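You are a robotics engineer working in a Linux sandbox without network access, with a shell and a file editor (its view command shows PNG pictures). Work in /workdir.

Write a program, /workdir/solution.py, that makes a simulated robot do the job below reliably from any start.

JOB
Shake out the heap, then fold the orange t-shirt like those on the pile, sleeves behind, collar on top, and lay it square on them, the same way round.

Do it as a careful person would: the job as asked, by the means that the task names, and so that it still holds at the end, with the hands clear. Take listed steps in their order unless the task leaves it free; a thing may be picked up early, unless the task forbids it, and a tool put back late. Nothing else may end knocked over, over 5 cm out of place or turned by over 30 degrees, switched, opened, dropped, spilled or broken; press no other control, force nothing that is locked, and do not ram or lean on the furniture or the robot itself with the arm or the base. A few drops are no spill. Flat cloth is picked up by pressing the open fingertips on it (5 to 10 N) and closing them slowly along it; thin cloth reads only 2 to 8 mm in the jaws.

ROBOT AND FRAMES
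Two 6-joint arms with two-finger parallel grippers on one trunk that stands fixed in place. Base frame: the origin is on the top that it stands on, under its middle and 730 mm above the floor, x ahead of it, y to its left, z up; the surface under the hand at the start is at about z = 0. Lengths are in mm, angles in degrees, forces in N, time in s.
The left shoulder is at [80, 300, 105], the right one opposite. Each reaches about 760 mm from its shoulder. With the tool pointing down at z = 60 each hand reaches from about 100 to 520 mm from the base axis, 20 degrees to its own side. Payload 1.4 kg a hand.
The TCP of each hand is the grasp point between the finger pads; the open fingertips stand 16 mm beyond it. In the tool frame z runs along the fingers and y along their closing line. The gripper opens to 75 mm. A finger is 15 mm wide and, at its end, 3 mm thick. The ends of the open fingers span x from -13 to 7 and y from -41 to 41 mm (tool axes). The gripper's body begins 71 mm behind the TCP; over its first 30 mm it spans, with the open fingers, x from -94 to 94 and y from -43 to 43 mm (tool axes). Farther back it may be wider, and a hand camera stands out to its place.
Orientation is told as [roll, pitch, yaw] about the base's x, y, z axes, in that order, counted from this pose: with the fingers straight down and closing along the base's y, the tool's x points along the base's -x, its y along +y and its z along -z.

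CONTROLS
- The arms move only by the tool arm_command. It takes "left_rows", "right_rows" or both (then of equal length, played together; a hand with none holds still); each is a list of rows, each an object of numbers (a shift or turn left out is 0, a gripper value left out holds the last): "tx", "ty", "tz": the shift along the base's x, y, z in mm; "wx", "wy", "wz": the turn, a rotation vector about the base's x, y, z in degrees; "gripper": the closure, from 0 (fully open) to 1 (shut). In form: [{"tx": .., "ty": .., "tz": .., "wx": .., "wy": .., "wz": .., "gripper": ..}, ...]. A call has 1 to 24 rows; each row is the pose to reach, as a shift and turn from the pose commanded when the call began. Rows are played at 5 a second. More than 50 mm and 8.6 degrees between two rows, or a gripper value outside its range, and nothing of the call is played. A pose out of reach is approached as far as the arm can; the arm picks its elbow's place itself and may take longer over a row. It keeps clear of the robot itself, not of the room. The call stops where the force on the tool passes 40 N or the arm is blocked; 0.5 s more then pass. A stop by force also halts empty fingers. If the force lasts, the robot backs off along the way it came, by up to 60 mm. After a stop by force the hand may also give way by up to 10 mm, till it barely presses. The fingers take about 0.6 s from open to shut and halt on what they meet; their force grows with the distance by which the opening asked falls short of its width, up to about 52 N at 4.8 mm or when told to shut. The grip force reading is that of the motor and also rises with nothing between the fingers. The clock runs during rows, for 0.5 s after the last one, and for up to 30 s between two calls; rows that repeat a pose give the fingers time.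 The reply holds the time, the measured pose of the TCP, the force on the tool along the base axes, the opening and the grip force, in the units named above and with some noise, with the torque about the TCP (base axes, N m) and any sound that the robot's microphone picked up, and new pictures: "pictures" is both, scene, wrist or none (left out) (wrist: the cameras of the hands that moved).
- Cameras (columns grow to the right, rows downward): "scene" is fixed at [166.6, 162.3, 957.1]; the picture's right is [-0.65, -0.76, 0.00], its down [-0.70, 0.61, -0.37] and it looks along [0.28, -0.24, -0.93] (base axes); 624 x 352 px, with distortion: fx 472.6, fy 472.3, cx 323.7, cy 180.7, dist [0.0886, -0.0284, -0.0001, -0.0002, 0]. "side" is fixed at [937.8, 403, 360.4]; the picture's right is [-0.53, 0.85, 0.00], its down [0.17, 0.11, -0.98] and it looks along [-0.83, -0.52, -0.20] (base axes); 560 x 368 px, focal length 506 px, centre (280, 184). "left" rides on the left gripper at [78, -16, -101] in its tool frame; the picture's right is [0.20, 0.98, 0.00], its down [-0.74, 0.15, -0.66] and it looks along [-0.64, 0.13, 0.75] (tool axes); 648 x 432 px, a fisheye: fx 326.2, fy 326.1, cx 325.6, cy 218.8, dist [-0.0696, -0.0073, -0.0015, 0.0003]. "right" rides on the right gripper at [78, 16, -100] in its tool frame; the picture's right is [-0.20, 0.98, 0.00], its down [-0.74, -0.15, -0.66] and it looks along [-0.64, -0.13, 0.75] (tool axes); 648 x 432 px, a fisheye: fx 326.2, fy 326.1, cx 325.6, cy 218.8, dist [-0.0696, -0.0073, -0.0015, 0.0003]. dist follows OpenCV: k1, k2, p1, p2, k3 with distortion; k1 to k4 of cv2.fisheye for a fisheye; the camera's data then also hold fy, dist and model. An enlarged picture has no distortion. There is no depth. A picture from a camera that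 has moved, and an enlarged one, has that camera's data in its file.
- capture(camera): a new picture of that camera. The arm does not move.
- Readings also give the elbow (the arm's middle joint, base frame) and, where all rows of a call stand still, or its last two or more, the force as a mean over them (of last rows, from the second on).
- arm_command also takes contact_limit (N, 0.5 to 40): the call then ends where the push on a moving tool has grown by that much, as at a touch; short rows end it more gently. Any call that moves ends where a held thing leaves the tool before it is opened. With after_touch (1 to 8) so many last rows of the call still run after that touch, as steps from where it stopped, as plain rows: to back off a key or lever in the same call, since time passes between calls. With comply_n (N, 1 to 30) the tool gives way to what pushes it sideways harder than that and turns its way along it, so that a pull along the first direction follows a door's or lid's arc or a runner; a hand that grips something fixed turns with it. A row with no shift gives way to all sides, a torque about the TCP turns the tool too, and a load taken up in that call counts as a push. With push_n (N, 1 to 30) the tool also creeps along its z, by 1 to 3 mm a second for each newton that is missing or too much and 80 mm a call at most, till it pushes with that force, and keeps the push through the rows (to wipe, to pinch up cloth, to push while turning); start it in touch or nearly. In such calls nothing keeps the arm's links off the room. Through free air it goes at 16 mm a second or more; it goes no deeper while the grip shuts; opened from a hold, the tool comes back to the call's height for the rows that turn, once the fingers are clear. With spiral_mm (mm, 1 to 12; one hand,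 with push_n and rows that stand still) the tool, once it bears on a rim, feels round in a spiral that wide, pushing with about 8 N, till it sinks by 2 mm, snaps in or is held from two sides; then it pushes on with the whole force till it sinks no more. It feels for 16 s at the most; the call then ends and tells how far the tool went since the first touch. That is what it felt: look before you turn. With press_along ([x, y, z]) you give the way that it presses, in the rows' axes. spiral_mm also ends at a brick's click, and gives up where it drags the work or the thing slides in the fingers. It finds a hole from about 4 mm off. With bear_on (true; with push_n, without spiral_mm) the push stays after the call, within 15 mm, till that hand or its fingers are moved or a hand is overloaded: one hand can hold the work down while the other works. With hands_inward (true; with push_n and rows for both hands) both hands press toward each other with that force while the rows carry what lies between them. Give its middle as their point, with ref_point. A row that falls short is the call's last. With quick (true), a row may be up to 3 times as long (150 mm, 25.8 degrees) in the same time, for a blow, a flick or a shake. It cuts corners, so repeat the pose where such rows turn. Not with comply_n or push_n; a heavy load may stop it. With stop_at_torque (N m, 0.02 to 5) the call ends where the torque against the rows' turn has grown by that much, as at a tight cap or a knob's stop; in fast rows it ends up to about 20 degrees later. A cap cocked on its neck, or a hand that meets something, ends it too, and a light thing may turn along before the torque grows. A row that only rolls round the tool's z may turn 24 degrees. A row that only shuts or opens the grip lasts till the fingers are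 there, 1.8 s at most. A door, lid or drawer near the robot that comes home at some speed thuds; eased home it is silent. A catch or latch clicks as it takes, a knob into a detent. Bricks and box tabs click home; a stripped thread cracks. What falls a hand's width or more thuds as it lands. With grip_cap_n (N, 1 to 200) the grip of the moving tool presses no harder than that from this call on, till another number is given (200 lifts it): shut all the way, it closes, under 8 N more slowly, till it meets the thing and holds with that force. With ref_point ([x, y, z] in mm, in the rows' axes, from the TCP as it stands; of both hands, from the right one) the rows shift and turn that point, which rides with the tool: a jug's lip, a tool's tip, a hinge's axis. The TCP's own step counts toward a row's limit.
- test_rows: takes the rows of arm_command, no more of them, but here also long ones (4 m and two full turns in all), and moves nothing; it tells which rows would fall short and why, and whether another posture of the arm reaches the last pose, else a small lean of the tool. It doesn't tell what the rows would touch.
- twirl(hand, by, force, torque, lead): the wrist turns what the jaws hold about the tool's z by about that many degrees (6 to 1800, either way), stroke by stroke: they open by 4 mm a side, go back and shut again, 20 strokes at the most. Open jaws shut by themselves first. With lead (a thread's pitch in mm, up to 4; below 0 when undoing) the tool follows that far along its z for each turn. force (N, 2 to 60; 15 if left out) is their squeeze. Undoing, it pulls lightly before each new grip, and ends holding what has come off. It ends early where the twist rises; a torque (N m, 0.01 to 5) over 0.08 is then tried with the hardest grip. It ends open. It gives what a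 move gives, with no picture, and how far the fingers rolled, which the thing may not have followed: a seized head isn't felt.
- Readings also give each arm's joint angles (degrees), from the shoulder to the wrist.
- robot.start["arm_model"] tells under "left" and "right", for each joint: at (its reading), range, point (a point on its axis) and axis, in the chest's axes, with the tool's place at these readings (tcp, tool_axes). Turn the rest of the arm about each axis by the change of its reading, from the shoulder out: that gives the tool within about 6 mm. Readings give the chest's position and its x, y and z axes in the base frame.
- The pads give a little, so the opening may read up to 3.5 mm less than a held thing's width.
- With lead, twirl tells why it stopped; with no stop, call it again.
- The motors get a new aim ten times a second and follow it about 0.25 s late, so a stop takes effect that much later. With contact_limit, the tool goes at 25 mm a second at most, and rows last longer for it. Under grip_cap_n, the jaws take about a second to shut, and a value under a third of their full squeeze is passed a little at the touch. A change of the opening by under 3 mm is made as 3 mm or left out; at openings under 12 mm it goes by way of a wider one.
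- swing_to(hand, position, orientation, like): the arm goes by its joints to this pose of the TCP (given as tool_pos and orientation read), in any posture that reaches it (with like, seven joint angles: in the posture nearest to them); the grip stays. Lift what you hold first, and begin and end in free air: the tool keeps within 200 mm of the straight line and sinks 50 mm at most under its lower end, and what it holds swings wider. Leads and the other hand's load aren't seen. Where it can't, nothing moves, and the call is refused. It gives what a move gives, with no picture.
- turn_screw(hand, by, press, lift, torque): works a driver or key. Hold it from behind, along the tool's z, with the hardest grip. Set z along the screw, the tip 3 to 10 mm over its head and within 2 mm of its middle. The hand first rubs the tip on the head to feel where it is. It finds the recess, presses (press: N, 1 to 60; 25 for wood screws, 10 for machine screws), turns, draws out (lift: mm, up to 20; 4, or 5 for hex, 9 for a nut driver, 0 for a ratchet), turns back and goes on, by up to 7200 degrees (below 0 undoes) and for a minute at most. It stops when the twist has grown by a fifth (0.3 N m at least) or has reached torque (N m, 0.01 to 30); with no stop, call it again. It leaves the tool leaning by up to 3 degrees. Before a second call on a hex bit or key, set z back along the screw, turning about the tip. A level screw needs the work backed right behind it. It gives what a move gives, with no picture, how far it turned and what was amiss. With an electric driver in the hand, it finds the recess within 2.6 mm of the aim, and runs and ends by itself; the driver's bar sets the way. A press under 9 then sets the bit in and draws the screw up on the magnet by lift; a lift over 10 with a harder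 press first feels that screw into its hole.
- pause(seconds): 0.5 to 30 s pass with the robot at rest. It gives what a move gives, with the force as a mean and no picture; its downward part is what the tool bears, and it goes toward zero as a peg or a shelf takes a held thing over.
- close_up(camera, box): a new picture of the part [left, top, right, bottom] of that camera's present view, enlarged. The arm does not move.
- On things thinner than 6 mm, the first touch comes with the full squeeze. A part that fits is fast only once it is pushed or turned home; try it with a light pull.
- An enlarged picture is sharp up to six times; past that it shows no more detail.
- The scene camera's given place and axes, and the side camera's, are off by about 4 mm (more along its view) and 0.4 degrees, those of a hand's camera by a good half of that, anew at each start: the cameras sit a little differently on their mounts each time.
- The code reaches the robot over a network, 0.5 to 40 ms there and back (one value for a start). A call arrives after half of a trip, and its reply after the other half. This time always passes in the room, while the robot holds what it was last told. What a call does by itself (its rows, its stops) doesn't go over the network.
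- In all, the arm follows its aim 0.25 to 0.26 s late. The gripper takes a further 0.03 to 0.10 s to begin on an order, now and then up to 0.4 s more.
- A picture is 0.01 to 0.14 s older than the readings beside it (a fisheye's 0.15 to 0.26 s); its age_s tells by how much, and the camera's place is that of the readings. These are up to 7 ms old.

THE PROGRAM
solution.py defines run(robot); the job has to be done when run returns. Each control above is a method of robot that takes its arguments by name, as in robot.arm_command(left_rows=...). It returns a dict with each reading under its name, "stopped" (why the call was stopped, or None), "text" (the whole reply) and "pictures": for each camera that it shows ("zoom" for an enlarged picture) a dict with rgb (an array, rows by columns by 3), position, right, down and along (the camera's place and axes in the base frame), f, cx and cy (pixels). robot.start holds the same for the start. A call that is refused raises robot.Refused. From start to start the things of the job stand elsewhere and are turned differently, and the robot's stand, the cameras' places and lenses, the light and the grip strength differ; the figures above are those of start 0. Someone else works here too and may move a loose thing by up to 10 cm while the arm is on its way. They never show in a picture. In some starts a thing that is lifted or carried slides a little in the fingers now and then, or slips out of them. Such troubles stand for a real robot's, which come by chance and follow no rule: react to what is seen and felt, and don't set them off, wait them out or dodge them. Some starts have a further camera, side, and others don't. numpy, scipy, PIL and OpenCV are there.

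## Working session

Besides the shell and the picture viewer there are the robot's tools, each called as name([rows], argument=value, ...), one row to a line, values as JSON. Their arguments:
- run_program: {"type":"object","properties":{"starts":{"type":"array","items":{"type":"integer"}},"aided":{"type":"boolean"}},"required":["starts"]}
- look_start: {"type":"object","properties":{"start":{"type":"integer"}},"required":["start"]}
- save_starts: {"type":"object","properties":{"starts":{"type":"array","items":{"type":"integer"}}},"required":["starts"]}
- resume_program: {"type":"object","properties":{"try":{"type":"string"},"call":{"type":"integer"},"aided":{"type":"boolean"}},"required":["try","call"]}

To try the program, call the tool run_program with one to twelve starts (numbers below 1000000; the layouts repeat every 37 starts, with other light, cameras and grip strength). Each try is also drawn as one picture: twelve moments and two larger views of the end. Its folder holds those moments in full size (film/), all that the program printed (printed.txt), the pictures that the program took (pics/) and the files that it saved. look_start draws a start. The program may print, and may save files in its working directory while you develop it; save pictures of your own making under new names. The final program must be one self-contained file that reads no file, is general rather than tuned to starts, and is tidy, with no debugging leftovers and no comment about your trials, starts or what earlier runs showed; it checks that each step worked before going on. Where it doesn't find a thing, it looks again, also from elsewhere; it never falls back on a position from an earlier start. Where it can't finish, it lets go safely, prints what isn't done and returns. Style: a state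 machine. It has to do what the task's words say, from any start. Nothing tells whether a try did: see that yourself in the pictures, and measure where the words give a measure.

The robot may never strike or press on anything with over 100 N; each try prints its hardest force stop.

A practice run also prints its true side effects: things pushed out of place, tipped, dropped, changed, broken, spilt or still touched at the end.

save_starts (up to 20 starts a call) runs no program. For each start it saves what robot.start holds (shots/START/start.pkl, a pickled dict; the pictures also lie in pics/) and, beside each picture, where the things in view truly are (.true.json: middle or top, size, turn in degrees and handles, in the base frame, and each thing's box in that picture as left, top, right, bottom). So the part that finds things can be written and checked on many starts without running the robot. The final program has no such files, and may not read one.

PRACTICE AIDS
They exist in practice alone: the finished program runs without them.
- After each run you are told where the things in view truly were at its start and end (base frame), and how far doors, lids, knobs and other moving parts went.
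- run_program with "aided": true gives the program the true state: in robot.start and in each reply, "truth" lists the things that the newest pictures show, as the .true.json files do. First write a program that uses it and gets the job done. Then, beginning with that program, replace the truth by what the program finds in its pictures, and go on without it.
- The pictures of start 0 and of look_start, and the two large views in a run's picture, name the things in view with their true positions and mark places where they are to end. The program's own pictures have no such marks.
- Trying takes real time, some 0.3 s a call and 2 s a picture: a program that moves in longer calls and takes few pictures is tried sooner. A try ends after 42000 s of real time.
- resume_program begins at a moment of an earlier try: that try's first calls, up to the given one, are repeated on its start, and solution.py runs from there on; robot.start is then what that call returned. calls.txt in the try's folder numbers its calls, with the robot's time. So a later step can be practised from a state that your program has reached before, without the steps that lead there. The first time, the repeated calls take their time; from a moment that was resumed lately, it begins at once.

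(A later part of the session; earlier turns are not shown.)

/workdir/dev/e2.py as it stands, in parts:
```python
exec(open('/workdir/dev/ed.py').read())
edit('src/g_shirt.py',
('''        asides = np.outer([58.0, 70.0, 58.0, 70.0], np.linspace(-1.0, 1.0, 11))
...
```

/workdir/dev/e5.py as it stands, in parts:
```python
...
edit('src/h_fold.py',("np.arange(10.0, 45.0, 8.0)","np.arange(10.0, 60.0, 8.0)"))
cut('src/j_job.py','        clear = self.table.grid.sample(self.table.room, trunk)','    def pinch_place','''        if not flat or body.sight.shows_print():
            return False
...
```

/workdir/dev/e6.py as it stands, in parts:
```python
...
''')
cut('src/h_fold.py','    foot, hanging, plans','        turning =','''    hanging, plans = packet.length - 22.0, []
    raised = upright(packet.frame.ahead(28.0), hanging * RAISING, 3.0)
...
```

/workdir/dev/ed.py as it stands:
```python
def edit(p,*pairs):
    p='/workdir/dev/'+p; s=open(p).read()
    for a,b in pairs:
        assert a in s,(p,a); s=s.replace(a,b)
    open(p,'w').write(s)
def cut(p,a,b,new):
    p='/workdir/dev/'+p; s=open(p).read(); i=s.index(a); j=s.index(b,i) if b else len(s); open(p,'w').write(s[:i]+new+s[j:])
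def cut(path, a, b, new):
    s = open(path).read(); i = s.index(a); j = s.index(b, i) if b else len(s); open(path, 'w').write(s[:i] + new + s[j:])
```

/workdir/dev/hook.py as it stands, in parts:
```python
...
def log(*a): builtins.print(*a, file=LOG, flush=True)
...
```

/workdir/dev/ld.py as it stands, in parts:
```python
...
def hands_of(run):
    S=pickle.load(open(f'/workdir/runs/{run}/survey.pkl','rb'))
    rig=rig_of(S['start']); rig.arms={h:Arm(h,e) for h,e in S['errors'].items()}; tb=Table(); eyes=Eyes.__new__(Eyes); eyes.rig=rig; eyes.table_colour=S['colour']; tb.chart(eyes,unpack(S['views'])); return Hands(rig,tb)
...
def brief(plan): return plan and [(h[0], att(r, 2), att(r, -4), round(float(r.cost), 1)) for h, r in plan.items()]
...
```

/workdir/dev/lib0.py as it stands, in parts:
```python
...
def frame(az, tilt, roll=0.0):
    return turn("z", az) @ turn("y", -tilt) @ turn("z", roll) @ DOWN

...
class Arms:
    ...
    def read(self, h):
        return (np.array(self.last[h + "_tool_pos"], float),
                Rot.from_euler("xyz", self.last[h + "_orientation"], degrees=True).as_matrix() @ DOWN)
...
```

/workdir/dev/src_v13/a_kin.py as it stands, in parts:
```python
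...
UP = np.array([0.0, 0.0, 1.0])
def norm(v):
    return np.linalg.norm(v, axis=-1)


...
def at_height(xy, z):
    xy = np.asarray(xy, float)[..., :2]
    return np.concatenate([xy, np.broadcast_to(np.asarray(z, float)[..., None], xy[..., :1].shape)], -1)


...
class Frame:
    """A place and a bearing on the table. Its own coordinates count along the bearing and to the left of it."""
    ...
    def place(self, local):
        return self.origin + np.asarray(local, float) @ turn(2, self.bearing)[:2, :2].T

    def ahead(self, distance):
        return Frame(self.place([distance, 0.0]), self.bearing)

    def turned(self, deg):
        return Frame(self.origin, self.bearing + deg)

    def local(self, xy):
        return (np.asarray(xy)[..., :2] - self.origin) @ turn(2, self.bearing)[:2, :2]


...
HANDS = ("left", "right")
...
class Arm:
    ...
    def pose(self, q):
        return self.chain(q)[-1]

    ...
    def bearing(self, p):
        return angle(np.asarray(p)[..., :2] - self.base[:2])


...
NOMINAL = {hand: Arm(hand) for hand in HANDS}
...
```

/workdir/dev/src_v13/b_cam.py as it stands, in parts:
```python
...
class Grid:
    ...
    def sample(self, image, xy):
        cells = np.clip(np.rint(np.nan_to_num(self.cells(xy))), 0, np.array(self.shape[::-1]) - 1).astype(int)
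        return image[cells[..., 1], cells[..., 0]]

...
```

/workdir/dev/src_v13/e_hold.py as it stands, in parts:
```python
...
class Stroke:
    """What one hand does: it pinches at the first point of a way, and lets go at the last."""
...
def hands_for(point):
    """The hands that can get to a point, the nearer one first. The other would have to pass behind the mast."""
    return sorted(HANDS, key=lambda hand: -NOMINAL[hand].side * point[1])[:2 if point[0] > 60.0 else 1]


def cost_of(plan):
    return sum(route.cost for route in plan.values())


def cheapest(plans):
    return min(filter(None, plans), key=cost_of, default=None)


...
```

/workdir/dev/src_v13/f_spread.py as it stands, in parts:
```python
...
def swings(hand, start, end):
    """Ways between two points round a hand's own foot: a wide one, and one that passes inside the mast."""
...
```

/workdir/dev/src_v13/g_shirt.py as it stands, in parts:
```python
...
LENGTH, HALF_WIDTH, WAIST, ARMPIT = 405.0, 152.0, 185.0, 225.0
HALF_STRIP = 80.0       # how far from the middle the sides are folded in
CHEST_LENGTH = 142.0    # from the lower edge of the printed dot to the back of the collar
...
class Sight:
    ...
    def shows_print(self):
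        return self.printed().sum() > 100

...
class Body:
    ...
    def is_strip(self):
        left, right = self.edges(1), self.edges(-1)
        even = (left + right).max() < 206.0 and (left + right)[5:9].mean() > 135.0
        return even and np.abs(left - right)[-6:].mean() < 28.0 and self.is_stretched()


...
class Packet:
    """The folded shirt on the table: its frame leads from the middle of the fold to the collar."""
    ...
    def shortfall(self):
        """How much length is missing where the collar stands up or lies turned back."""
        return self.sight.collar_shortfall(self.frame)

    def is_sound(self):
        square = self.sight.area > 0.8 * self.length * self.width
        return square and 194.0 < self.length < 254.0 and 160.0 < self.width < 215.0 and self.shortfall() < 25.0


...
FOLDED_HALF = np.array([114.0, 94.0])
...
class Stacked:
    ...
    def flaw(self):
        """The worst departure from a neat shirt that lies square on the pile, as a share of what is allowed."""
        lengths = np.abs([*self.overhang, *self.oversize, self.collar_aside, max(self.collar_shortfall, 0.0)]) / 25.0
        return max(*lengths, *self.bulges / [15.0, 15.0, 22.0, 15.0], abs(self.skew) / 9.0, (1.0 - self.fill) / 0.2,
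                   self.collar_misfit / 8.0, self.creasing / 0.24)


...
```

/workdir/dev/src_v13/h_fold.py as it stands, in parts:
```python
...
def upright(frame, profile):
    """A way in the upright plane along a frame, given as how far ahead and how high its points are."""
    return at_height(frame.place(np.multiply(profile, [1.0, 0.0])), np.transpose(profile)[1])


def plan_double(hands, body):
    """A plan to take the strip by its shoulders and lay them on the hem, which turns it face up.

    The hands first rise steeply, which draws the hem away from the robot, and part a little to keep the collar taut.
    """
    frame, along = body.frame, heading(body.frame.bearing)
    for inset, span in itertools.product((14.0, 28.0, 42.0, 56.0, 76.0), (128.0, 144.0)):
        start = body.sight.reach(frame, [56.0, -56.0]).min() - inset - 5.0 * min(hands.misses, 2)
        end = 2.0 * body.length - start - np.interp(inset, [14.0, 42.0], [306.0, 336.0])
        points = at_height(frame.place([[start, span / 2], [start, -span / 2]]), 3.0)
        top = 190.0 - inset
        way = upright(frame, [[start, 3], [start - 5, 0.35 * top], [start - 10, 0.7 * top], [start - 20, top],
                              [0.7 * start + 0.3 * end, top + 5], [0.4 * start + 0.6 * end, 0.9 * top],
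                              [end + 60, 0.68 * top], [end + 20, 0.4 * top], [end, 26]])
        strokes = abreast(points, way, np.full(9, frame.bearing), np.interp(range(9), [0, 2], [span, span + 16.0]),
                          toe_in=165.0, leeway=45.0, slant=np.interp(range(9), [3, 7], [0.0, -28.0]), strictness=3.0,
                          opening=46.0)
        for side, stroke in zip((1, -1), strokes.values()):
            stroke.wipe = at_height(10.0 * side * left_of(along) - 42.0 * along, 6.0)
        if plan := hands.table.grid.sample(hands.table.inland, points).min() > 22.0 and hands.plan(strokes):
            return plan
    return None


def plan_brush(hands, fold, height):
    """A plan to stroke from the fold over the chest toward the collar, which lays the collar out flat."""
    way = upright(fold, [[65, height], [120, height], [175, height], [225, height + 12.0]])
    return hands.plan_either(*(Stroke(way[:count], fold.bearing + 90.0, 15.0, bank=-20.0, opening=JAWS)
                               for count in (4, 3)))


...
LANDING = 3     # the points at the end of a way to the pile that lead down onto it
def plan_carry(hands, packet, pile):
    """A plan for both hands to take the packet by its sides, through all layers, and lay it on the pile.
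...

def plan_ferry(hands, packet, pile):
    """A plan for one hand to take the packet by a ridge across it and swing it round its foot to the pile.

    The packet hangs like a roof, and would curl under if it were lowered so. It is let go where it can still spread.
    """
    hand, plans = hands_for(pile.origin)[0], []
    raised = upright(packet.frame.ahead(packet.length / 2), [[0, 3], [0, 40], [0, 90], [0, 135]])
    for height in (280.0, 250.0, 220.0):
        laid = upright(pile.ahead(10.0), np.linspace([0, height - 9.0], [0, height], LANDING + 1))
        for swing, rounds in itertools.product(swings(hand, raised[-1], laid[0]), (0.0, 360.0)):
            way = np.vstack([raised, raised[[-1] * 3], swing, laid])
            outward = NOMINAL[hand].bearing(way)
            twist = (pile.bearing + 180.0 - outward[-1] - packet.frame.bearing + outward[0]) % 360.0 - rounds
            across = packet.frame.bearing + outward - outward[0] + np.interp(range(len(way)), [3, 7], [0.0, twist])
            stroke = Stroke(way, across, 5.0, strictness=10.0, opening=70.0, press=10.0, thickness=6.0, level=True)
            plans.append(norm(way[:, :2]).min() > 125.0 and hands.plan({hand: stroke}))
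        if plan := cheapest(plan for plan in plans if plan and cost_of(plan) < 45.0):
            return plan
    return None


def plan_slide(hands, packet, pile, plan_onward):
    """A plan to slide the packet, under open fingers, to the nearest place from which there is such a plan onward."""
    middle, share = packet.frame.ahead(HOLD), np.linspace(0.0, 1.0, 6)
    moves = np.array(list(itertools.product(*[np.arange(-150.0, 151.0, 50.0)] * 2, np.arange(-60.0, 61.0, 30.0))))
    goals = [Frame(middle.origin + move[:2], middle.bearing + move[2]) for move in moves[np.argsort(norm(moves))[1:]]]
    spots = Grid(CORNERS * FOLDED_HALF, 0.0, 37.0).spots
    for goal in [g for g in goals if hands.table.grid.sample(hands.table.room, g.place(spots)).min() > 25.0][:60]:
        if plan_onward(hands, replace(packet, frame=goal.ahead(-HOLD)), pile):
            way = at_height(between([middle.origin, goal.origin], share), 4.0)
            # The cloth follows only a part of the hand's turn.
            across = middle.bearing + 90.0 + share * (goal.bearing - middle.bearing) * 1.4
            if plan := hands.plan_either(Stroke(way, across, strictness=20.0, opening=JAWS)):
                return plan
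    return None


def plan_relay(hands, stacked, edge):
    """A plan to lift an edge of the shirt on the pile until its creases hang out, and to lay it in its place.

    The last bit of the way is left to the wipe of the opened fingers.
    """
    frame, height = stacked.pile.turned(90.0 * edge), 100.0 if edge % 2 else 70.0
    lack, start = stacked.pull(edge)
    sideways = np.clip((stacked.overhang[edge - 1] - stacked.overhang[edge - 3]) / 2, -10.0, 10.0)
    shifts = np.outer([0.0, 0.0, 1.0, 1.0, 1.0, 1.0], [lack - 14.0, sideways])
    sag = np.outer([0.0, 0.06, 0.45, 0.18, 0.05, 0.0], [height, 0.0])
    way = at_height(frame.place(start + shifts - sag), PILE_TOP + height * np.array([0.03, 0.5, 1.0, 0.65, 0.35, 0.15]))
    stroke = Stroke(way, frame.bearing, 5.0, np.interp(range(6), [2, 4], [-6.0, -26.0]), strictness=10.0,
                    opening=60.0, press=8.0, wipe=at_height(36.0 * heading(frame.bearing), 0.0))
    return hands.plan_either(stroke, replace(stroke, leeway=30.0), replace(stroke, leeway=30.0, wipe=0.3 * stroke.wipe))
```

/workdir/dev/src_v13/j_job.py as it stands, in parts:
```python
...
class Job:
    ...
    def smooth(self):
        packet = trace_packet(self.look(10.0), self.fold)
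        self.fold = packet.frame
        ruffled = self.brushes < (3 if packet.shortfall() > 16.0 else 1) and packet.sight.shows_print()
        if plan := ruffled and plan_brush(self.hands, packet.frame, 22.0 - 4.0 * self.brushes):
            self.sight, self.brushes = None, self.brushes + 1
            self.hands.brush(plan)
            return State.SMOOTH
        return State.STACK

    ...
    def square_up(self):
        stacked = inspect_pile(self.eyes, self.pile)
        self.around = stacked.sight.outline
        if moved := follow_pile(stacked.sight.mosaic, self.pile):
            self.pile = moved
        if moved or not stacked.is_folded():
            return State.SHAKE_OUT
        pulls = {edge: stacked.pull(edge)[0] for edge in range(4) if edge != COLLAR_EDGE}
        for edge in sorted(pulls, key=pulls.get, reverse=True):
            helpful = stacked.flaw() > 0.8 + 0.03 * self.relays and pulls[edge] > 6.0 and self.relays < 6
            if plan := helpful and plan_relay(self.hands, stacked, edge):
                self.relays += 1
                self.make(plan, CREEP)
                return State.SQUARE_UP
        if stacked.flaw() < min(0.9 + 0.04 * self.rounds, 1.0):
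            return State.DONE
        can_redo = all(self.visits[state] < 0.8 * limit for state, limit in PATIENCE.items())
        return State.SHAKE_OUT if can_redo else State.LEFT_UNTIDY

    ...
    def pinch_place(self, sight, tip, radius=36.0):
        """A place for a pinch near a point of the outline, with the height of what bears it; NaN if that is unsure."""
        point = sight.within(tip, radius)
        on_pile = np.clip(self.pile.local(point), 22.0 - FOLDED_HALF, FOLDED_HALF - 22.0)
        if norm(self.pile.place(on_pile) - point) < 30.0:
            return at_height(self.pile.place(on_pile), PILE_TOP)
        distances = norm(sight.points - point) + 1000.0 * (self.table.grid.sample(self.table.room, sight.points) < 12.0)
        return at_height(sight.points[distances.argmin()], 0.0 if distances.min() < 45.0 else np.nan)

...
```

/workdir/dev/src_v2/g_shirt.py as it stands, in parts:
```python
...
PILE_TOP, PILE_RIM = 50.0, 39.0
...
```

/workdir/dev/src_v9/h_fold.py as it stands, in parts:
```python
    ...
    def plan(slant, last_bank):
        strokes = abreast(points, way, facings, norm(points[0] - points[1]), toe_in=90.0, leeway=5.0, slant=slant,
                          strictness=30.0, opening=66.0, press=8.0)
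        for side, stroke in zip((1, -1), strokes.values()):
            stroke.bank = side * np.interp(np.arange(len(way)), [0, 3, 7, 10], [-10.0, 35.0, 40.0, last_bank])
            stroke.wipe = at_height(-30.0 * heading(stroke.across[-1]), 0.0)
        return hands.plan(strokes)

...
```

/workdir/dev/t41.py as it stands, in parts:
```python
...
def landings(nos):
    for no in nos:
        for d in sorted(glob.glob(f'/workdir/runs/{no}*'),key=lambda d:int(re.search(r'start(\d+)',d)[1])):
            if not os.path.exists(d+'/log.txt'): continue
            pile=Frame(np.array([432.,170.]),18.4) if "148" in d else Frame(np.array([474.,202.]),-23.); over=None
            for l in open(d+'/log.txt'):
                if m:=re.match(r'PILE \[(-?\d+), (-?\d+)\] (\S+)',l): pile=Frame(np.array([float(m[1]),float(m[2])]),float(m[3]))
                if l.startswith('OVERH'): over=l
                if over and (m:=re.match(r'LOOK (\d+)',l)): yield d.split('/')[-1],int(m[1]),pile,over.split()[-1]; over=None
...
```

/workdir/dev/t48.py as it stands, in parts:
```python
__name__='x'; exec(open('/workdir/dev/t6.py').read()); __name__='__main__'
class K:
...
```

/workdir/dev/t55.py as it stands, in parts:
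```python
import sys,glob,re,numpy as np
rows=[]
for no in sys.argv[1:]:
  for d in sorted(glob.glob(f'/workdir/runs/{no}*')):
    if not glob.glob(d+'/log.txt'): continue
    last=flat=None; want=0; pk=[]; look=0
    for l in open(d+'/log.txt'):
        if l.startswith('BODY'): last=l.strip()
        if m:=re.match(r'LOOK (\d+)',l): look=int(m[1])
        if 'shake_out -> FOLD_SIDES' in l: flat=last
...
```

```bash
cd /workdir/dev; python3 t55.py 075 080 089 095 > /tmp/o.txt; python3 - <<'E'
import re,numpy as np
X=[];Y=[]
for l in open('/tmp/o.txt'):
    m=re.match(r'\S+ \d+ cuffs (\d+) (\d+) len \d+ L \[([^\]]*)\] R \[([^\]]*)\].*-> \[\[\d+, (\d+)',l)
    if not m: continue
    L,R=(np.array(m[i].split(),float) for i in(3,4))
    X+= [(int(m[1]),L[3:6].mean(),0),(int(m[2]),R[3:6].mean(),1)]; Y.append((int(m[1])+int(m[2]),(L+R)[3:6].mean(),(L+R).max(),np.maximum(L,R).max(),int(m[5])))
X=np.array(X);Y=np.array(Y);Y=Y[Y[:,-1]<240]
for k in(0,1):
    x=X[X[:,2]==k]; print(len(x),np.polyfit(x[:,0]-210,x[:,1],1),np.corrcoef(x[:,0],x[:,1])[0,1])
print(np.corrcoef(Y.T).round(2)); print(np.polyfit(Y[:,0]-420,Y[:,1],1),np.polyfit(Y[:,0]-420,Y[:,-1],1),np.polyfit(Y[:,1]-170,Y[:,-1],1),Y.std(0),Y.mean(0))
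E
cat src/d_look.py | sed -n 1,157p
```

```text
38 [-0.10582845 85.34233257] -0.32589208434294753
38 [-1.41191839e-02  8.49574005e+01] -0.04659636630409799
[[ 1.   -0.41 -0.46 -0.36 -0.25]
 [-0.41  1.    0.96  0.83  0.54]
 [-0.46  0.96  1.    0.87  0.55]
 [-0.36  0.83  0.87  1.    0.51]
 [-0.25  0.54  0.55  0.51  1.  ]]
[-1.25395984e-01  1.70367486e+02] [-1.22153050e-01  1.93905434e+02] [  0.8575252 193.6598631] [27.07587478  8.30419547  8.67538098  4.87386555 13.16346628] [415.24324324 170.96396396 175.37837838  91.59459459 194.48648649]
# ---------------------------------------------------------------- looking

# Postures from which a hand's camera sees the marks and, between them, everything within the arm's reach.
SURVEY = np.array([
    [8, 23, 35, 67, 77, -109], [38, -10, 111, 76, 145, -95], [38, -36, 130, 76, 143, -77],
    [1, -29, 126, 70, 138, -91], [-67, -19, 118, 71, 130, -63], [-106, -26, 107, 77, 132, -107],
    [-111, -41, 99, 76, 100, 109], [-47, -30, 97, 80, 21, 108], [-25, -41, 131, 71, 23, 80],
    [-4, -17, 94, 63, 81, 106], [26, 13, 105, -2, 24, 107], [44, 4, 102, -14, 24, 104],
    [58, 13, 76, 80, 84, 93], [42, -4, 107, 78, 34, 73], [39, -17, 110, 78, 57, 28],
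    [46, 23, 53, 77, 76, -49], [51, 16, 71, 60, 60, -62]], float)


def redness(tint):
    return tint[..., 0] - tint[..., 1]


def blueness(tint):
    return tint[..., 2] - tint[..., 1]


def is_table(tint):
    return (np.abs(redness(tint)) < 0.11) & (np.abs(blueness(tint)) < 0.13) & (tint[..., 1] > -0.9)


def is_orange(tint):
    return (redness(tint) > 0.46) & (blueness(tint) < -0.1)


def is_blue(tint):
    return blueness(tint) - redness(tint) > 0.3


def disc(radius):
    return cv2.getStructuringElement(cv2.MORPH_ELLIPSE, (2 * radius + 1,) * 2)


def opened(mask, radius):
    return cv2.morphologyEx(mask.astype(np.uint8), cv2.MORPH_OPEN, disc(radius)) > 0


def closed(mask, radius):
    return cv2.morphologyEx(mask.astype(np.uint8), cv2.MORPH_CLOSE, disc(radius)) > 0


def depth_in(mask, step):
    """Distance from a mask's border, positive inside."""
    inner, outer = (cv2.distanceTransform(m.astype(np.uint8), cv2.DIST_L2, 5) for m in (mask, ~mask))
    return np.where(mask, inner - 0.5, 0.5 - outer) * step


class Mosaic:
    """Several views laid on one level patch. Colours are tints: logarithms relative to the table's colour."""

    def __init__(self, eyes, views, grid, z):
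        self.grid = grid
        pictures, self.details = map(np.array, zip(*(grid.picture(eyes.rig, view, z) for view in views)))
        self.tints = np.log(pictures + 4.0) - np.array([eyes.table_colour[v.hand] for v in views])[:, None, None]
        self.seen = self.details.max(0) > 0.1
        weights = self.details ** 6 + 1e-20
        self.tint = (self.tints * weights[..., None]).sum(0) / weights.sum(0)[..., None]

    def share(self, test):
        return (test(self.tints) * self.details ** 2).sum(0) / ((self.details ** 2).sum(0) + 1e-9) * self.seen

    def mask(self, test):
        """Where all good views agree on the colour; this leaves out what a raised thing only hides."""
        return (test(self.tints) | (self.details < 0.55 * self.details.max(0))).all(0) & self.seen


class Eyes:
    """Chooses where to look from, and takes the views."""

    def __init__(self, rig):
        self.rig, self.table_colour = rig, {}
        self.postures = rig.random.uniform([-130, -45, 35, -50, 18, -110], [160, 70, 150, 83, 162, 110], (45000, 6))
        arm = rig.arms["left"]
        balls, (origins, axes) = arm.balls(self.postures), rig.cameras["left"].place(arm, self.postures)
        high = ((balls[:, FROM_ELBOW, 2] - BALL_RADII[FROM_ELBOW]).min(1) > 175) & (origins[:, 2] > 330) & (axes[:, 2, 2] < -0.3)
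        beside_mast = (np.hypot(np.maximum(balls[..., 0], 0.0), balls[..., 1]) - BALL_RADII).min(1)
        clear = (own_gap(balls) > 50) & (beside_mast > 100) & (outreach(self.postures) > 55)
        self.postures = self.postures[high & clear & (balls[..., 1].min(1) > -100)]

    def survey(self, hand, jitter=0.0):
        postures = np.clip(SURVEY + self.rig.random.uniform(-jitter, jitter, SURVEY.shape), JOINT_LOW, JOINT_HIGH)
        return [self.rig.photograph(hand, q) for q in postures]

    def learn_colours(self, views):
        grid = Grid([[0.0, -180.0], [260.0, 180.0]], 0.0, 6.0)
        for hand in HANDS:
            pictures = [grid.picture(self.rig, view, 0.0) for view in views if view.hand == hand]
            colours = np.log(np.concatenate([rgb[detail > 0] for rgb, detail in pictures]) + 4.0)
            self.table_colour[hand] = np.median(colours - colours[:, 1:2], 0) + np.median(colours[:, 1])

    def prospects(self, points):
        """For each hand and posture and each point: the size of a pixel there, and the slope of the line of sight."""
        sizes, slopes = [], []
        for hand in HANDS:
            origins, _, margins = sighting(self.rig, hand, {hand: self.postures, OTHER[hand]: PARK}, points)
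            away = points - origins[:, None]
            size = norm(away) ** 2 / -away[..., 2] / self.rig.cameras[hand].focal[0]
            sizes.append(np.where(margins > 8, size, 30.0))
            slopes.append(away[..., :2] / -away[..., 2:])
        return np.concatenate(sizes), np.concatenate(slopes)

    def photograph(self, prospect):
        hand, posture = divmod(int(prospect), len(self.postures))
        return self.rig.photograph(HANDS[hand], self.postures[posture])

    def look(self, points, count, z=0.0):
        """Views that show edges of any direction at these points sharply, and not from behind."""
        sizes, slopes = self.prospects(at_height(points, z))
        behind = np.maximum(slopes @ heading(np.arange(0.0, 360.0, 90.0)).T, 0.0)
        blurs, chosen = (2.0 * sizes[..., None] + 8.0 * behind).reshape(len(sizes), -1), [0] * count
        for i in list(range(count)) * 2:
            others = blurs[chosen[:i] + chosen[i + 1:]].min(0, initial=60.0)
            chosen[i] = np.minimum(blurs, others).sum(1).argmin()
        return [self.photograph(prospect) for prospect in sorted(set(chosen))]

    def look_down(self, edge, outward, z):
        """A view from straight over an edge, in which what stands out shows alike at every height."""
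        sizes, slopes = self.prospects(at_height(np.vstack([edge + shift * outward for shift in (-50.0, 50.0)]), z))
        return self.photograph((sizes.mean(1) + 8.0 * np.abs(slopes.mean(1) @ outward + 0.05)).argmin())


# ---------------------------------------------------------------- the table

PILE_TOP = 50.0


class Table:
    """Where the table is free for the shirt, and how high a hand has to stay elsewhere."""

    def __init__(self):
        self.grid = Grid([[-620.0, -980.0], [900.0, 980.0]], 0.0, 6.0)
        self.bare = np.zeros(self.grid.shape, bool)
        self.heights, self.awkward_lanes = None, []
        self.inland = self.clearance = self.room = None     # distances from the edge, from things, and from anything

    def chart(self, eyes, views):
        mosaic = Mosaic(eyes, views, self.grid, 0.0)
        bare = mosaic.share(lambda tint: is_table(tint) | is_orange(tint)) > 0.3
        if self.inland is None:
            border = self.grid.outline(opened(mosaic.share(is_table) > 0.5, 3))
            if border is None:
                raise Setback("the table is not in sight")
            self.inland = depth_in(self.grid.hull(border), self.grid.step)
            self.bare = bare
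        self.bare = np.where(mosaic.details.max(0) > 0.42, bare, self.bare) & (self.inland > 0)
        plates = (np.abs(np.abs(self.grid.points - [60.0, 0.0]) - [0.0, 300.0]) < [40.0, 104.0]).all(-1)
        free = opened(closed(self.bare | plates, 2), 2)
        self.room = depth_in(free & ~plates, self.grid.step)
        self.clearance = depth_in((free | (self.inland < 20)) & ~plates, self.grid.step)
        by_pile = depth_in(opened(mosaic.share(is_blue) > 0.6, 3), self.grid.step) > -75.0
        heights = np.select([self.inland < -80, free | (self.inland < 10), by_pile], [150.0, 0.0, PILE_TOP - 4.0], 66.0)
        self.heights = cv2.dilate(heights, disc(5))
        return mosaic
```

```bash
cd /workdir/dev; cat > /tmp/e.py <<'E'
import sys; sys.path.insert(0,'/workdir/dev')
from ed import *
edit('src/g_shirt.py',('HALF_STRIP = 80.0','HALF_STRIP = 72.0'),
 ('(left + right).max() < 206.0 and (left + right)[5:9].mean() > 135.0','(left + right).max() < 190.0 and (left + right)[5:9].mean() > 122.0'),
 ('160.0 < self.width < 215.0','150.0 < self.width < 207.0'),
 ('''    def is_sound(self):
        square''','''    def is_ruffled(self):
        return self.shortfall() > 8.0 or self.length < 216.0

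    def is_sound(self):
        square'''))
edit('src/h_fold.py',('(128.0, 144.0)','(128.0, 140.0)'),('[lack - 14.0, sideways]','[0.8 * lack - 14.0, sideways]'))
cut('src/h_fold.py','def plan_ferry(','def plan_slide(','''def plan_swing(hands, ridge, goal):
    """A plan for one hand to pinch up a ridge across a frame, and to swing it round its foot to over another."""
    hand, plans = hands_for(goal.origin)[0], []
    raised = upright(ridge, [[0, 3], [0, 40], [0, 90], [0, 135]])
    for height in (280.0, 250.0, 220.0):
        laid = upright(goal, np.linspace([0, height - 9.0], [0, height], LANDING + 1))
        for swing, rounds in itertools.product(swings(hand, raised[-1], laid[0]), (0.0, 360.0)):
            way = np.vstack([raised, raised[[-1] * 3], swing, laid])
            outward = NOMINAL[hand].bearing(way)
            twist = (goal.bearing - outward[-1] - ridge.bearing + outward[0]) % 360.0 - rounds
            across = ridge.bearing + outward - outward[0] + np.interp(range(len(way)), [3, 7], [0.0, twist])
            stroke = Stroke(way, across, 5.0, strictness=10.0, opening=70.0, press=10.0, thickness=6.0, level=True)
            plans.append(norm(way[:, :2]).min() > 125.0 and hands.plan({hand: stroke}))
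        if plan := cheapest(plan for plan in plans if plan and cost_of(plan) < 45.0):
            return plan
    return None


def plan_ferry(hands, packet, pile):
    """A plan for one hand to take the packet by a ridge across its middle and bring it to the pile.

    The packet hangs like a roof, and would curl under if it were lowered so. It is let go where it can still spread,
    with an allowance for the side to which it hangs once the hand has leant over.
    """
    ridge, goal = packet.frame.ahead(packet.length / 2), pile.ahead(10.0).turned(180.0)
    if plan := plan_swing(hands, ridge, goal):
        route = next(iter(plan.values()))
        first, last = route.arm.pose(route.postures[[2, -4]])[1]
        return plan_swing(hands, ridge, Frame(goal.origin + 44.0 * (last @ first.T @ UP)[:2], goal.bearing)) or plan
    return None


''')
edit('src/j_job.py',('''        ruffled = self.brushes < (3 if packet.shortfall() > 16.0 else 1) and packet.sight.shows_print()
        if plan := ruffled and plan_brush(self.hands, packet.frame, 22.0 - 4.0 * self.brushes):''',
'''        worthwhile = self.brushes < (3 if packet.shortfall() > 16.0 else 1) and packet.sight.shows_print()
        if plan := worthwhile and packet.is_ruffled() and plan_brush(self.hands, self.fold, 23.0 - 4.0 * self.brushes):'''),
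('''        on_pile = np.clip(self.pile.local(point), 22.0 - FOLDED_HALF, FOLDED_HALF - 22.0)
        if norm(self.pile.place(on_pile) - point) < 30.0:
            return at_height(self.pile.place(on_pile), PILE_TOP)''',
'''        on_pile = self.pile.place(np.clip(self.pile.local(point), 22.0 - FOLDED_HALF, FOLDED_HALF - 22.0))
        if norm(on_pile - point) < (90.0 if sight.grid.sample(sight.depth, on_pile) > 0.0 else 30.0):
            return at_height(on_pile, PILE_TOP)'''),
('stacked.flaw() > 0.8 + 0.03 * self.relays and pulls[edge] > 6.0 and self.relays < 6','stacked.flaw() > 0.85 + 0.03 * self.relays and pulls[edge] > 6.0 and self.relays < 4'))
E
cat ed.py; python3 /tmp/e.py; diff -r src_v13 src | head -120; grep -h -B3 -A8 'PINCH' ../runs/095_start232/log.txt | awk '/^PILE/{p=1} p' | head -14 | cut -c1-170
```

```text
def edit(p,*pairs):
    p='/workdir/dev/'+p; s=open(p).read()
    for a,b in pairs:
        assert a in s,(p,a); s=s.replace(a,b)
    open(p,'w').write(s)
def cut(p,a,b,new):
    p='/workdir/dev/'+p; s=open(p).read(); i=s.index(a); j=s.index(b,i) if b else len(s); open(p,'w').write(s[:i]+new+s[j:])
def cut(path, a, b, new):
    s = open(path).read(); i = s.index(a); j = s.index(b, i) if b else len(s); open(path, 'w').write(s[:i] + new + s[j:])
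diff -r src_v13/g_shirt.py src/g_shirt.py
23c23
< HALF_STRIP = 80.0       # how far from the middle the sides are folded in
---
> HALF_STRIP = 72.0       # how far from the middle the sides are folded in
167c167
<         even = (left + right).max() < 206.0 and (left + right)[5:9].mean() > 135.0
---
>         even = (left + right).max() < 190.0 and (left + right)[5:9].mean() > 122.0
198a199,201
>     def is_ruffled(self):
>         return self.shortfall() > 8.0 or self.length < 216.0
> 
201c204
<         return square and 194.0 < self.length < 254.0 and 160.0 < self.width < 215.0 and self.shortfall() < 25.0
---
>         return square and 194.0 < self.length < 254.0 and 150.0 < self.width < 207.0 and self.shortfall() < 25.0
diff -r src_v13/h_fold.py src/h_fold.py
43c43
<     for inset, span in itertools.product((14.0, 28.0, 42.0, 56.0, 76.0), (128.0, 144.0)):
---
>     for inset, span in itertools.product((14.0, 28.0, 42.0, 56.0, 76.0), (128.0, 140.0)):
97,103c97,100
< def plan_ferry(hands, packet, pile):
<     """A plan for one hand to take the packet by a ridge across it and swing it round its foot to the pile.
< 
<     The packet hangs like a roof, and would curl under if it were lowered so. It is let go where it can still spread.
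<     """
<     hand, plans = hands_for(pile.origin)[0], []
<     raised = upright(packet.frame.ahead(packet.length / 2), [[0, 3], [0, 40], [0, 90], [0, 135]])
---
> def plan_swing(hands, ridge, goal):
>     """A plan for one hand to pinch up a ridge across a frame, and to swing it round its foot to over another."""
>     hand, plans = hands_for(goal.origin)[0], []
>     raised = upright(ridge, [[0, 3], [0, 40], [0, 90], [0, 135]])
105c102
<         laid = upright(pile.ahead(10.0), np.linspace([0, height - 9.0], [0, height], LANDING + 1))
---
>         laid = upright(goal, np.linspace([0, height - 9.0], [0, height], LANDING + 1))
109,110c106,107
<             twist = (pile.bearing + 180.0 - outward[-1] - packet.frame.bearing + outward[0]) % 360.0 - rounds
<             across = packet.frame.bearing + outward - outward[0] + np.interp(range(len(way)), [3, 7], [0.0, twist])
---
>             twist = (goal.bearing - outward[-1] - ridge.bearing + outward[0]) % 360.0 - rounds
>             across = ridge.bearing + outward - outward[0] + np.interp(range(len(way)), [3, 7], [0.0, twist])
117a115,128
> def plan_ferry(hands, packet, pile):
>     """A plan for one hand to take the packet by a ridge across its middle and bring it to the pile.
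> 
>     The packet hangs like a roof, and would curl under if it were lowered so. It is let go where it can still spread,
>     with an allowance for the side to which it hangs once the hand has leant over.
>     """
>     ridge, goal = packet.frame.ahead(packet.length / 2), pile.ahead(10.0).turned(180.0)
>     if plan := plan_swing(hands, ridge, goal):
>         route = next(iter(plan.values()))
>         first, last = route.arm.pose(route.postures[[2, -4]])[1]
>         return plan_swing(hands, ridge, Frame(goal.origin + 44.0 * (last @ first.T @ UP)[:2], goal.bearing)) or plan
>     return None
> 
> 
142c153
<     shifts = np.outer([0.0, 0.0, 1.0, 1.0, 1.0, 1.0], [lack - 14.0, sideways])
---
>     shifts = np.outer([0.0, 0.0, 1.0, 1.0, 1.0, 1.0], [0.8 * lack - 14.0, sideways])
diff -r src_v13/j_job.py src/j_job.py
108,109c108,109
<         ruffled = self.brushes < (3 if packet.shortfall() > 16.0 else 1) and packet.sight.shows_print()
<         if plan := ruffled and plan_brush(self.hands, packet.frame, 22.0 - 4.0 * self.brushes):
---
>         worthwhile = self.brushes < (3 if packet.shortfall() > 16.0 else 1) and packet.sight.shows_print()
>         if plan := worthwhile and packet.is_ruffled() and plan_brush(self.hands, self.fold, 23.0 - 4.0 * self.brushes):
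145c145
<             helpful = stacked.flaw() > 0.8 + 0.03 * self.relays and pulls[edge] > 6.0 and self.relays < 6
---
>             helpful = stacked.flaw() > 0.85 + 0.03 * self.relays and pulls[edge] > 6.0 and self.relays < 4
210,212c210,212
<         on_pile = np.clip(self.pile.local(point), 22.0 - FOLDED_HALF, FOLDED_HALF - 22.0)
<         if norm(self.pile.place(on_pile) - point) < 30.0:
<             return at_height(self.pile.place(on_pile), PILE_TOP)
---
>         on_pile = self.pile.place(np.clip(self.pile.local(point), 22.0 - FOLDED_HALF, FOLDED_HALF - 22.0))
>         if norm(on_pile - point) < (90.0 if sight.grid.sample(sight.depth, on_pile) > 0.0 else 30.0):
>             return at_height(on_pile, PILE_TOP)
PILE [517, 103] 4.6 ('truth at', [5, -1], -1.6)
PINCH [('r', (0, -30, 0), (0, -30, 0), 11.2), ('l', (0, 10, 0), (0, 0, -15), 21.5)] [6, 22]
  #427 t=805.8 (+7.8, 24 rows, real 4178) l [221, -319, 45] F[0, 0, 0] w22.1 r [295, -423, 28] F[0, 0, 1] w23.5 STOPPED stopped in row 24 (right hand): the held thing lef
  #428 t=806.9 (+1.1, 3 rows, real 4203) l [225, -321, 40] F[0, 2, 8] w6.5 r [295, -423, 25] F[-2, 3, 12] w9.6  
  #429 t=808.0 (+1.1, 2 rows, real 4246) l [228, -320, 49] F[2, -6, 1] w6.2 r [297, -423, 27] F[-1, 2, 6] w9.6  
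  #430 t=813.4 (+5.4, 24 rows, real 4528) l [442, 140, 153] F[-1, -3, -1] w5.0 r [448, 24, 173] F[-1, 1, -1] w9.1  
  #431 t=816.1 (+2.7, 11 rows, real 4695) l [505, 174, 85] F[-2, -2, -1] w5.0 r [506, 60, 105] F[-3, 0, -1] w9.1  
  #432 t=818.4 (+2.3, 7 rows, real 4779) l [510, 213, 136] F[-1, 0, 0] w0.0 r [514, 12, 149] F[-1, 0, 0] w0.0  
STATE stack -> SQUARE_UP call 432 t 818 real 4779 cpu 2.1
  #433 t=821.2 (+2.8, 11 rows, real 4782) l [576, 306, 242] F[-1, -1, -2] w0.0 r [180, -507, 341] F[0, 0, 1] w0.0  
--
NOTE pulls [(12, 18), (19, 53), (0, 46)] [108, 91, 88, 77, 77, 73] [92, 96, 104, 112, 114, 112]
LACKS ([[-49, -35, 58], [-31, 31, 65], [-19, -13, 58], [5, -73, 64]], [-108, -21])
LOOK 25 25 #442 square_up  call 442 area 39336 {'own_corners': [[471, 64, 58], [483, 131, 65], [499, 88, 58], [528, 31, 64]], 'neck': [411, 73, 51], 'top_z': 108, 'lies_o
```

```bash
cd /workdir/runs; for d in 075_* 080_* 089_* 095_*; do awk -v d=$d '/^PACKET/{p=$0} /^PILE/{q=$2 $3 " " $4} /^PINCH/{pi=$0} /stack -> SQUARE_UP/{w=1} /^OVERH/{if(w && pi ~ /l.*r|r.*l/){print d,q,substr(p,8,32),substr(pi,7),"\n     ",substr($0,30)}; w=0}' $d/log.txt | sed 's/, /,/g; s/_start/_/'; done; cat ../dev/t6.py | head -30
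```

```text
075_148 [432,170] 19.0 [432,-216] 204.5 [232,200] sho [('l',(0,0,0),(0,0,0),0.0),('r',(0,-20,0),(0,-20,0),1.7)] [22,6] 
      [-26,22,7,7] b [2,2,6,1] skew 0 fill 0.90 collar -17 5.6 flaw 1.16 True 105.0
075_149 [440,170] 10.1 [418,-229] 200.1 [224,191] sho [('l',(0,-10,0),(0,-10,0),0.4),('r',(0,-20,0),(0,-20,0),1.7)] [22,6] 
      [-12,9,8,7] b [4,3,5,2] skew -0 fill 0.89 collar -13 5.2 flaw 0.65 True 104.0
075_158 [518,103] 3.3 [439,-279] 211.7 [234,202] sho [('l',(0,10,0),(0,10,-15),19.6),('r',(0,-10,0),(0,-10,0),0.4)] [22,6] 
      [-29,4,10,20] b [2,9,3,4] skew 2 fill 0.85 collar -33 6.1 flaw 1.30 True 106.0
075_163 [395,202] 3.3 [406,-205] 190.9 [214,200] sho [('l',(0,-30,0),(0,-30,0),7.9),('r',(0,-10,0),(0,-10,0),0.4)] [6,6] 
      [-9,7,3,4] b [1,3,7,2] skew 0 fill 0.89 collar 6 3.0 flaw 0.54 True 93.0
075_174 [390,195] 7.5 [378,-187] 201.8 [214,171] sho [('l',(0,0,0),(0,0,-15),17.2),('r',(0,-20,0),(0,-20,0),5.9)] [6,6] 
      [-5,7,-6,-10] b [2,4,11,4] skew 0 fill 0.85 collar -3 2.2 flaw 0.73 True 91.0
075_181 [512,144] -12.1 [443,-224] 207.3 [227,209] sho [('l',(0,-10,0),(0,-10,0),0.4),('r',(0,-30,0),(0,-30,0),3.8)] [22,6] 
      [-17,0,14,40] b [14,9,6,5] skew 2 fill 0.72 collar -31 4.5 flaw 1.60 False 105.0
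089_186 [437,166] 8.9 [430,-226] 194.0 [219,189] sho [('l',(0,-50,0),(0,-30,-15),29.7),('r',(0,-20,0),(0,-20,0),1.7)] [6,6] 
      [-8,1,1,7] b [2,2,8,6] skew -3 fill 0.89 collar -4 3.0 sh -4 cr 0.10 flaw 0.55 True 95.0
089_195 [516,102] 4.3 [441,-273] 221.6 [242,190] sho [('r',(0,-20,0),(0,-20,0),3.6),('l',(0,-10,0),(0,0,0),4.0)] [6,38] 
      [-8,-5,9,11] b [4,14,8,2] skew -1 fill 0.83 collar -17 5.6 sh -5 cr 0.15 flaw 0.91 True 106.0
089_203 [337,205] 10.2 [366,-162] 194.8 [213,181] sho [('r',(0,0,0),(0,0,15),4.4),('l',(0,-20,0),(0,-20,0),2.7)] [6,6] 
      [0,11,-5,-4] b [3,5,10,12] skew -2 fill 0.84 collar 16 1.8 sh -4 cr 0.36 flaw 1.50 True 94.0
089_205 [404,175] 6.8 [405,-220] 183.0 [226,191] sho [('l',(0,-30,0),(0,-30,0),5.7),('r',(0,-10,0),(0,-10,0),0.4)] [6,6] 
      [0,17,0,5] b [1,6,15,2] skew 2 fill 0.84 collar 11 1.9 sh 2 cr 0.23 flaw 0.97 True 91.0
089_218 [513,144] -11.6 [429,-234] 216.0 [241,208] sho [('l',(0,0,0),(0,-10,-15),8.9),('r',(0,-30,0),(0,-30,0),3.8)] [22,6] 
      [-15,8,18,22] b [8,2,9,2] skew -1 fill 0.85 collar -2 4.4 sh -2 cr 0.15 flaw 1.21 True 109.0
095_222 [433,171] 18.5 [437,-309] 160.9 [217,205] sho [('l',(0,-40,0),(0,-30,0),8.6),('r',(0,-20,0),(0,-20,0),1.7)] [6,6] 
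      [-4,10,-7,18] b [1,2,8,8] skew 1 fill 0.88 collar 13 3.5 sh 4 cr 0.11 flaw 1.13 True 88.0
095_229 [370,153] 1.4 [316,-159] 216.1 [222,188] sho [('l',(0,20,0),(0,10,0),3.3),('r',(0,-10,0),(0,-10,0),0.4)] [6,6] 
      [10,8,7,-10] b [1,3,11,3] skew 2 fill 0.87 collar -8 2.7 sh -1 cr 0.19 flaw 0.79 True 96.0
095_231 [348,276] 0.1 [365,-67] 171.4 [222,197] shor [('r',(0,0,0),(0,-10,15),6.4),('l',(0,-10,0),(0,-10,0),1.2)] [6,6] 
      [0,16,0,6] b [0,5,4,7] skew -2 fill 0.87 collar 9 6.3 sh -10 cr 0.19 flaw 0.89 True 94.0
095_232 [517,103] 4.6 [359,-298] 217.0 [225,197] sho [('r',(0,-30,0),(0,-30,0),11.2),('l',(0,10,0),(0,0,-15),21.5)] [6,22] 
      [-8,17,7,20] b [4,22,8,3] skew 7 fill 0.77 collar -12 4.9 sh -2 cr 0.14 flaw 1.49 True 108.0
095_255 [514,145] -12.0 [458,-245] 204.3 [230,195] sho [('l',(0,-10,0),(0,-10,-15),12.1),('r',(0,-30,0),(0,-30,0),3.8)] [22,6] 
      [-15,-12,7,19] b [1,2,7,3] skew 0 fill 0.91 collar -3 4.0 sh -2 cr 0.11 flaw 0.77 True 96.0
exec(open('/workdir/dev/ld.py').read())
def survey_of(s): return sorted(glob.glob(f'/workdir/runs/0[1-9]*_start{s}/survey.pkl'))[-1].split('/')[-2]
def pile_of(run): b=pickle.load(open(f'/workdir/runs/{run}/survey.pkl','rb'))['truth']['folded blue t-shirt']; return Frame(np.array(b['centre'][:2]),wrap(b['yaw']-88.7))
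def fake_packet(f): g=f.ahead(240).turned(180); return Packet(fake_sight(g.place([[0,96],[0,-96],[225,-88],[225,88]])),g,225.,192.,np.array([94.,94.]))
b=lambda p: p and ' '.join(f'{h}{a[:2]}{e}{c:.0f}'.replace(' ','') for h,a,e,c in sorted(brief(p)))
def setup(s):
    r=survey_of(s); H=hands_of(r); l=next(find_lanes(H.table,283.,FLAT_SHAPE)); return H,pile_of(r),l,Frame(l.end-35*heading(l.bearing),l.bearing)
def one(s):
    H,pile,l,f=setup(s); B=fake_body(f); c=lambda p:p and int(cost_of(p)); P=fake_packet(f)
    d=plan_double(H,fake_body(f,86.)); st=plan_carry(H,P,pile) or plan_ferry(H,P,pile)
    print(s,R0(l.end),int(l.bearing),int(l.run),d and R0(f.local(d['left'].stroke.way[0])),b(d),'|',b(st),st and [int(np.max(r.stroke.slant)) for h,r in sorted(st.items())],'brush',b(plan_brush(H,P.frame,22.)),'in',int(H.table.grid.sample(H.table.inland,B.sight.outline).min()),'cl',int(H.table.grid.sample(H.table.clearance,B.sight.outline).min()),flush=True)
def each(one):
    import multiprocessing as mp
    with mp.Pool(2) as p: p.map(one,[int(a) for a in sys.argv[1:]] or range(37),1)
if __name__=='__main__': each(one)
```

```bash
cd /workdir/dev; cat > t57.py <<'E'
__name__='x'; exec(open('/workdir/dev/t6.py').read()); __name__='__main__'
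import re
cases=[]
for d in sorted(glob.glob('/workdir/runs/0[789][509]_*/log.txt')):
    pk=pl=None
    for l in open(d):
        if m:=re.match(r'PACKET \[(-?\d+), (-?\d+)\] (\S+) \[(\d+)',l): pk=pk or [float(x) for x in m.groups()]
        if m:=re.match(r'PILE \[(-?\d+), (-?\d+)\] (\S+)',l): pl=[float(x) for x in m.groups()]
    if pk and pl and pl[0]>220 and os.path.exists(d.replace('log.txt','survey.pkl')): cases.append((d.split('/')[-2],pk,pl))
def one(c):
    run,pk,pl=c; H=hands_of(run); g=Frame(np.array(pk[:2]),pk[2]); pile=Frame(np.array(pl[:2]),pl[2]); out=[]
    for fl in (96.,90.,84.,78.):
        p=plan_carry(H,Packet(None,g,226.,2*fl,np.array([fl,fl])),pile)
        out.append(p and ([int(np.max(p[h].stroke.slant)) for h in HANDS],int(cost_of(p))))
    f=plan_ferry(H,Packet(None,g,226.,2*fl,np.array([fl,fl])),pile)
    print(run,pk[:3],pl,out,brief(f),flush=True)
import multiprocessing as mp
with mp.Pool(2) as p: p.map(one,cases,1)
E
time python3 t57.py
```

```text
Traceback (most recent call last):
  File "/workdir/dev/t57.py", line 9, in <module>
    if pk and pl and pl[0]>220 and os.path.exists(d.replace('log.txt','survey.pkl')): cases.append((d.split('/')[-2],pk,pl))
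                                   ^^
NameError: name 'os' is not defined. Did you forget to import 'os'?

real	0m0.832s
user	0m0.623s
sys	0m0.184s
```

```bash
cd /workdir/dev; sed -i 's/^import re$/import re,os/' t57.py; time python3 t57.py
```

```text
075_start148 [434.0, -215.0, 204.7] [432.0, 170.0, 19.0] [([22, 6], 1), ([22, 6], 2), ([22, 6], 7), ([22, 6], 12)] [('l', (0, -40, 0), (0, -60, 0), 17.7)]
075_start149 [420.0, -227.0, 201.0] [440.0, 170.0, 10.1] [([22, 6], 2), ([22, 6], 7), ([22, 6], 7), ([22, 6], 13)] [('l', (0, -40, 0), (0, -70, 0), 42.4)]
075_start153 [435.0, -228.0, 203.8] [485.0, 215.0, 10.9] [([22, 6], 13), ([22, 6], 19), ([22, 6], 19), ([22, 6], 19)] None
075_start155 [377.0, -199.0, 193.9] [372.0, 154.0, 1.1] [([6, 6], 12), ([6, 6], 12), ([6, 6], 18), ([6, 6], 25)] None
075_start158 [441.0, -278.0, 213.2] [518.0, 103.0, 3.3] [None, None, None, None] None
075_start163 [410.0, -206.0, 189.2] [395.0, 202.0, 3.3] [([6, 6], 9), ([6, 6], 12), ([6, 6], 15), ([6, 6], 22)] None
075_start174 [397.0, -172.0, 205.4] [390.0, 195.0, 7.5] [([6, 6], 13), ([6, 6], 13), ([6, 6], 17), ([6, 6], 21)] None
075_start166 [371.0, -148.0, 197.3] [337.0, 204.0, 10.3] [([6, 6], 3), ([6, 6], 6), ([6, 6], 9), ([6, 6], 15)] [('l', (0, -30, 0), (0, -50, 0), 29.9)]
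075_start181 [440.0, -220.0, 209.6] [512.0, 144.0, -12.1] [([22, 6], 12), ([22, 6], 15), ([22, 6], 17), ([22, 6], 17)] None
089_start186 [429.0, -227.0, 194.7] [437.0, 166.0, 8.9] [([6, 6], 31), ([22, 6], 3), ([22, 6], 5), ([22, 6], 7)] [('l', (0, -40, 0), (0, -70, 0), 42.5)]
089_start192 [366.0, -189.0, 195.9] [371.0, 154.0, 1.1] [([6, 6], 12), ([6, 6], 12), ([6, 6], 12), ([6, 6], 33)] None
089_start195 [441.0, -272.0, 221.6] [516.0, 102.0, 4.3] [([22, 6], 22), None, None, None] None
089_start203 [368.0, -162.0, 195.6] [337.0, 205.0, 10.2] [([6, 6], 2), ([6, 6], 8), ([6, 6], 10), ([6, 6], 16)] [('l', (0, -30, 0), (0, -50, 0), 29.9)]
089_start205 [405.0, -217.0, 184.4] [404.0, 175.0, 6.8] [([6, 6], 6), ([6, 6], 6), ([6, 6], 14), ([6, 6], 15)] [('l', (0, -40, 0), (0, -60, 0), 35.3)]
089_start218 [429.0, -233.0, 216.1] [513.0, 144.0, -11.6] [([22, 6], 14), ([22, 6], 15), ([22, 6], 15), ([22, 6], 19)] None
095_start222 [444.0, -247.0, 199.9] [433.0, 171.0, 18.5] [([22, 6], 9), ([22, 6], 13), ([22, 6], 13), ([22, 6], 15)] [('l', (0, -40, 0), (0, -60, 0), 20.9)]
095_start229 [373.0, -177.0, 197.6] [370.0, 153.0, 1.4] [([6, 6], 11), ([6, 6], 12), ([6, 6], 12), ([6, 6], 22)] None
095_start231 [364.0, -67.0, 171.5] [348.0, 276.0, 0.1] [([6, 6], 7), ([6, 6], 9), ([6, 6], 8), ([6, 6], 14)] None
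095_start232 [430.0, -227.0, 230.3] [517.0, 103.0, 4.6] [None, None, ([22, 6], 13), ([22, 6], 13)] None
095_start244 [364.0, -236.0, 209.4] [406.0, 84.0, -30.9] [([6, 6], 24), ([22, 6], 4), ([22, 6], 4), ([22, 6], 13)] None
095_start255 [460.0, -243.0, 206.8] [514.0, 145.0, -12.0] [([22, 6], 15), ([22, 6], 15), ([22, 6], 24), ([22, 6], 24)] None
real	1m42.989s
user	2m56.284s
sys	0m2.435s
```

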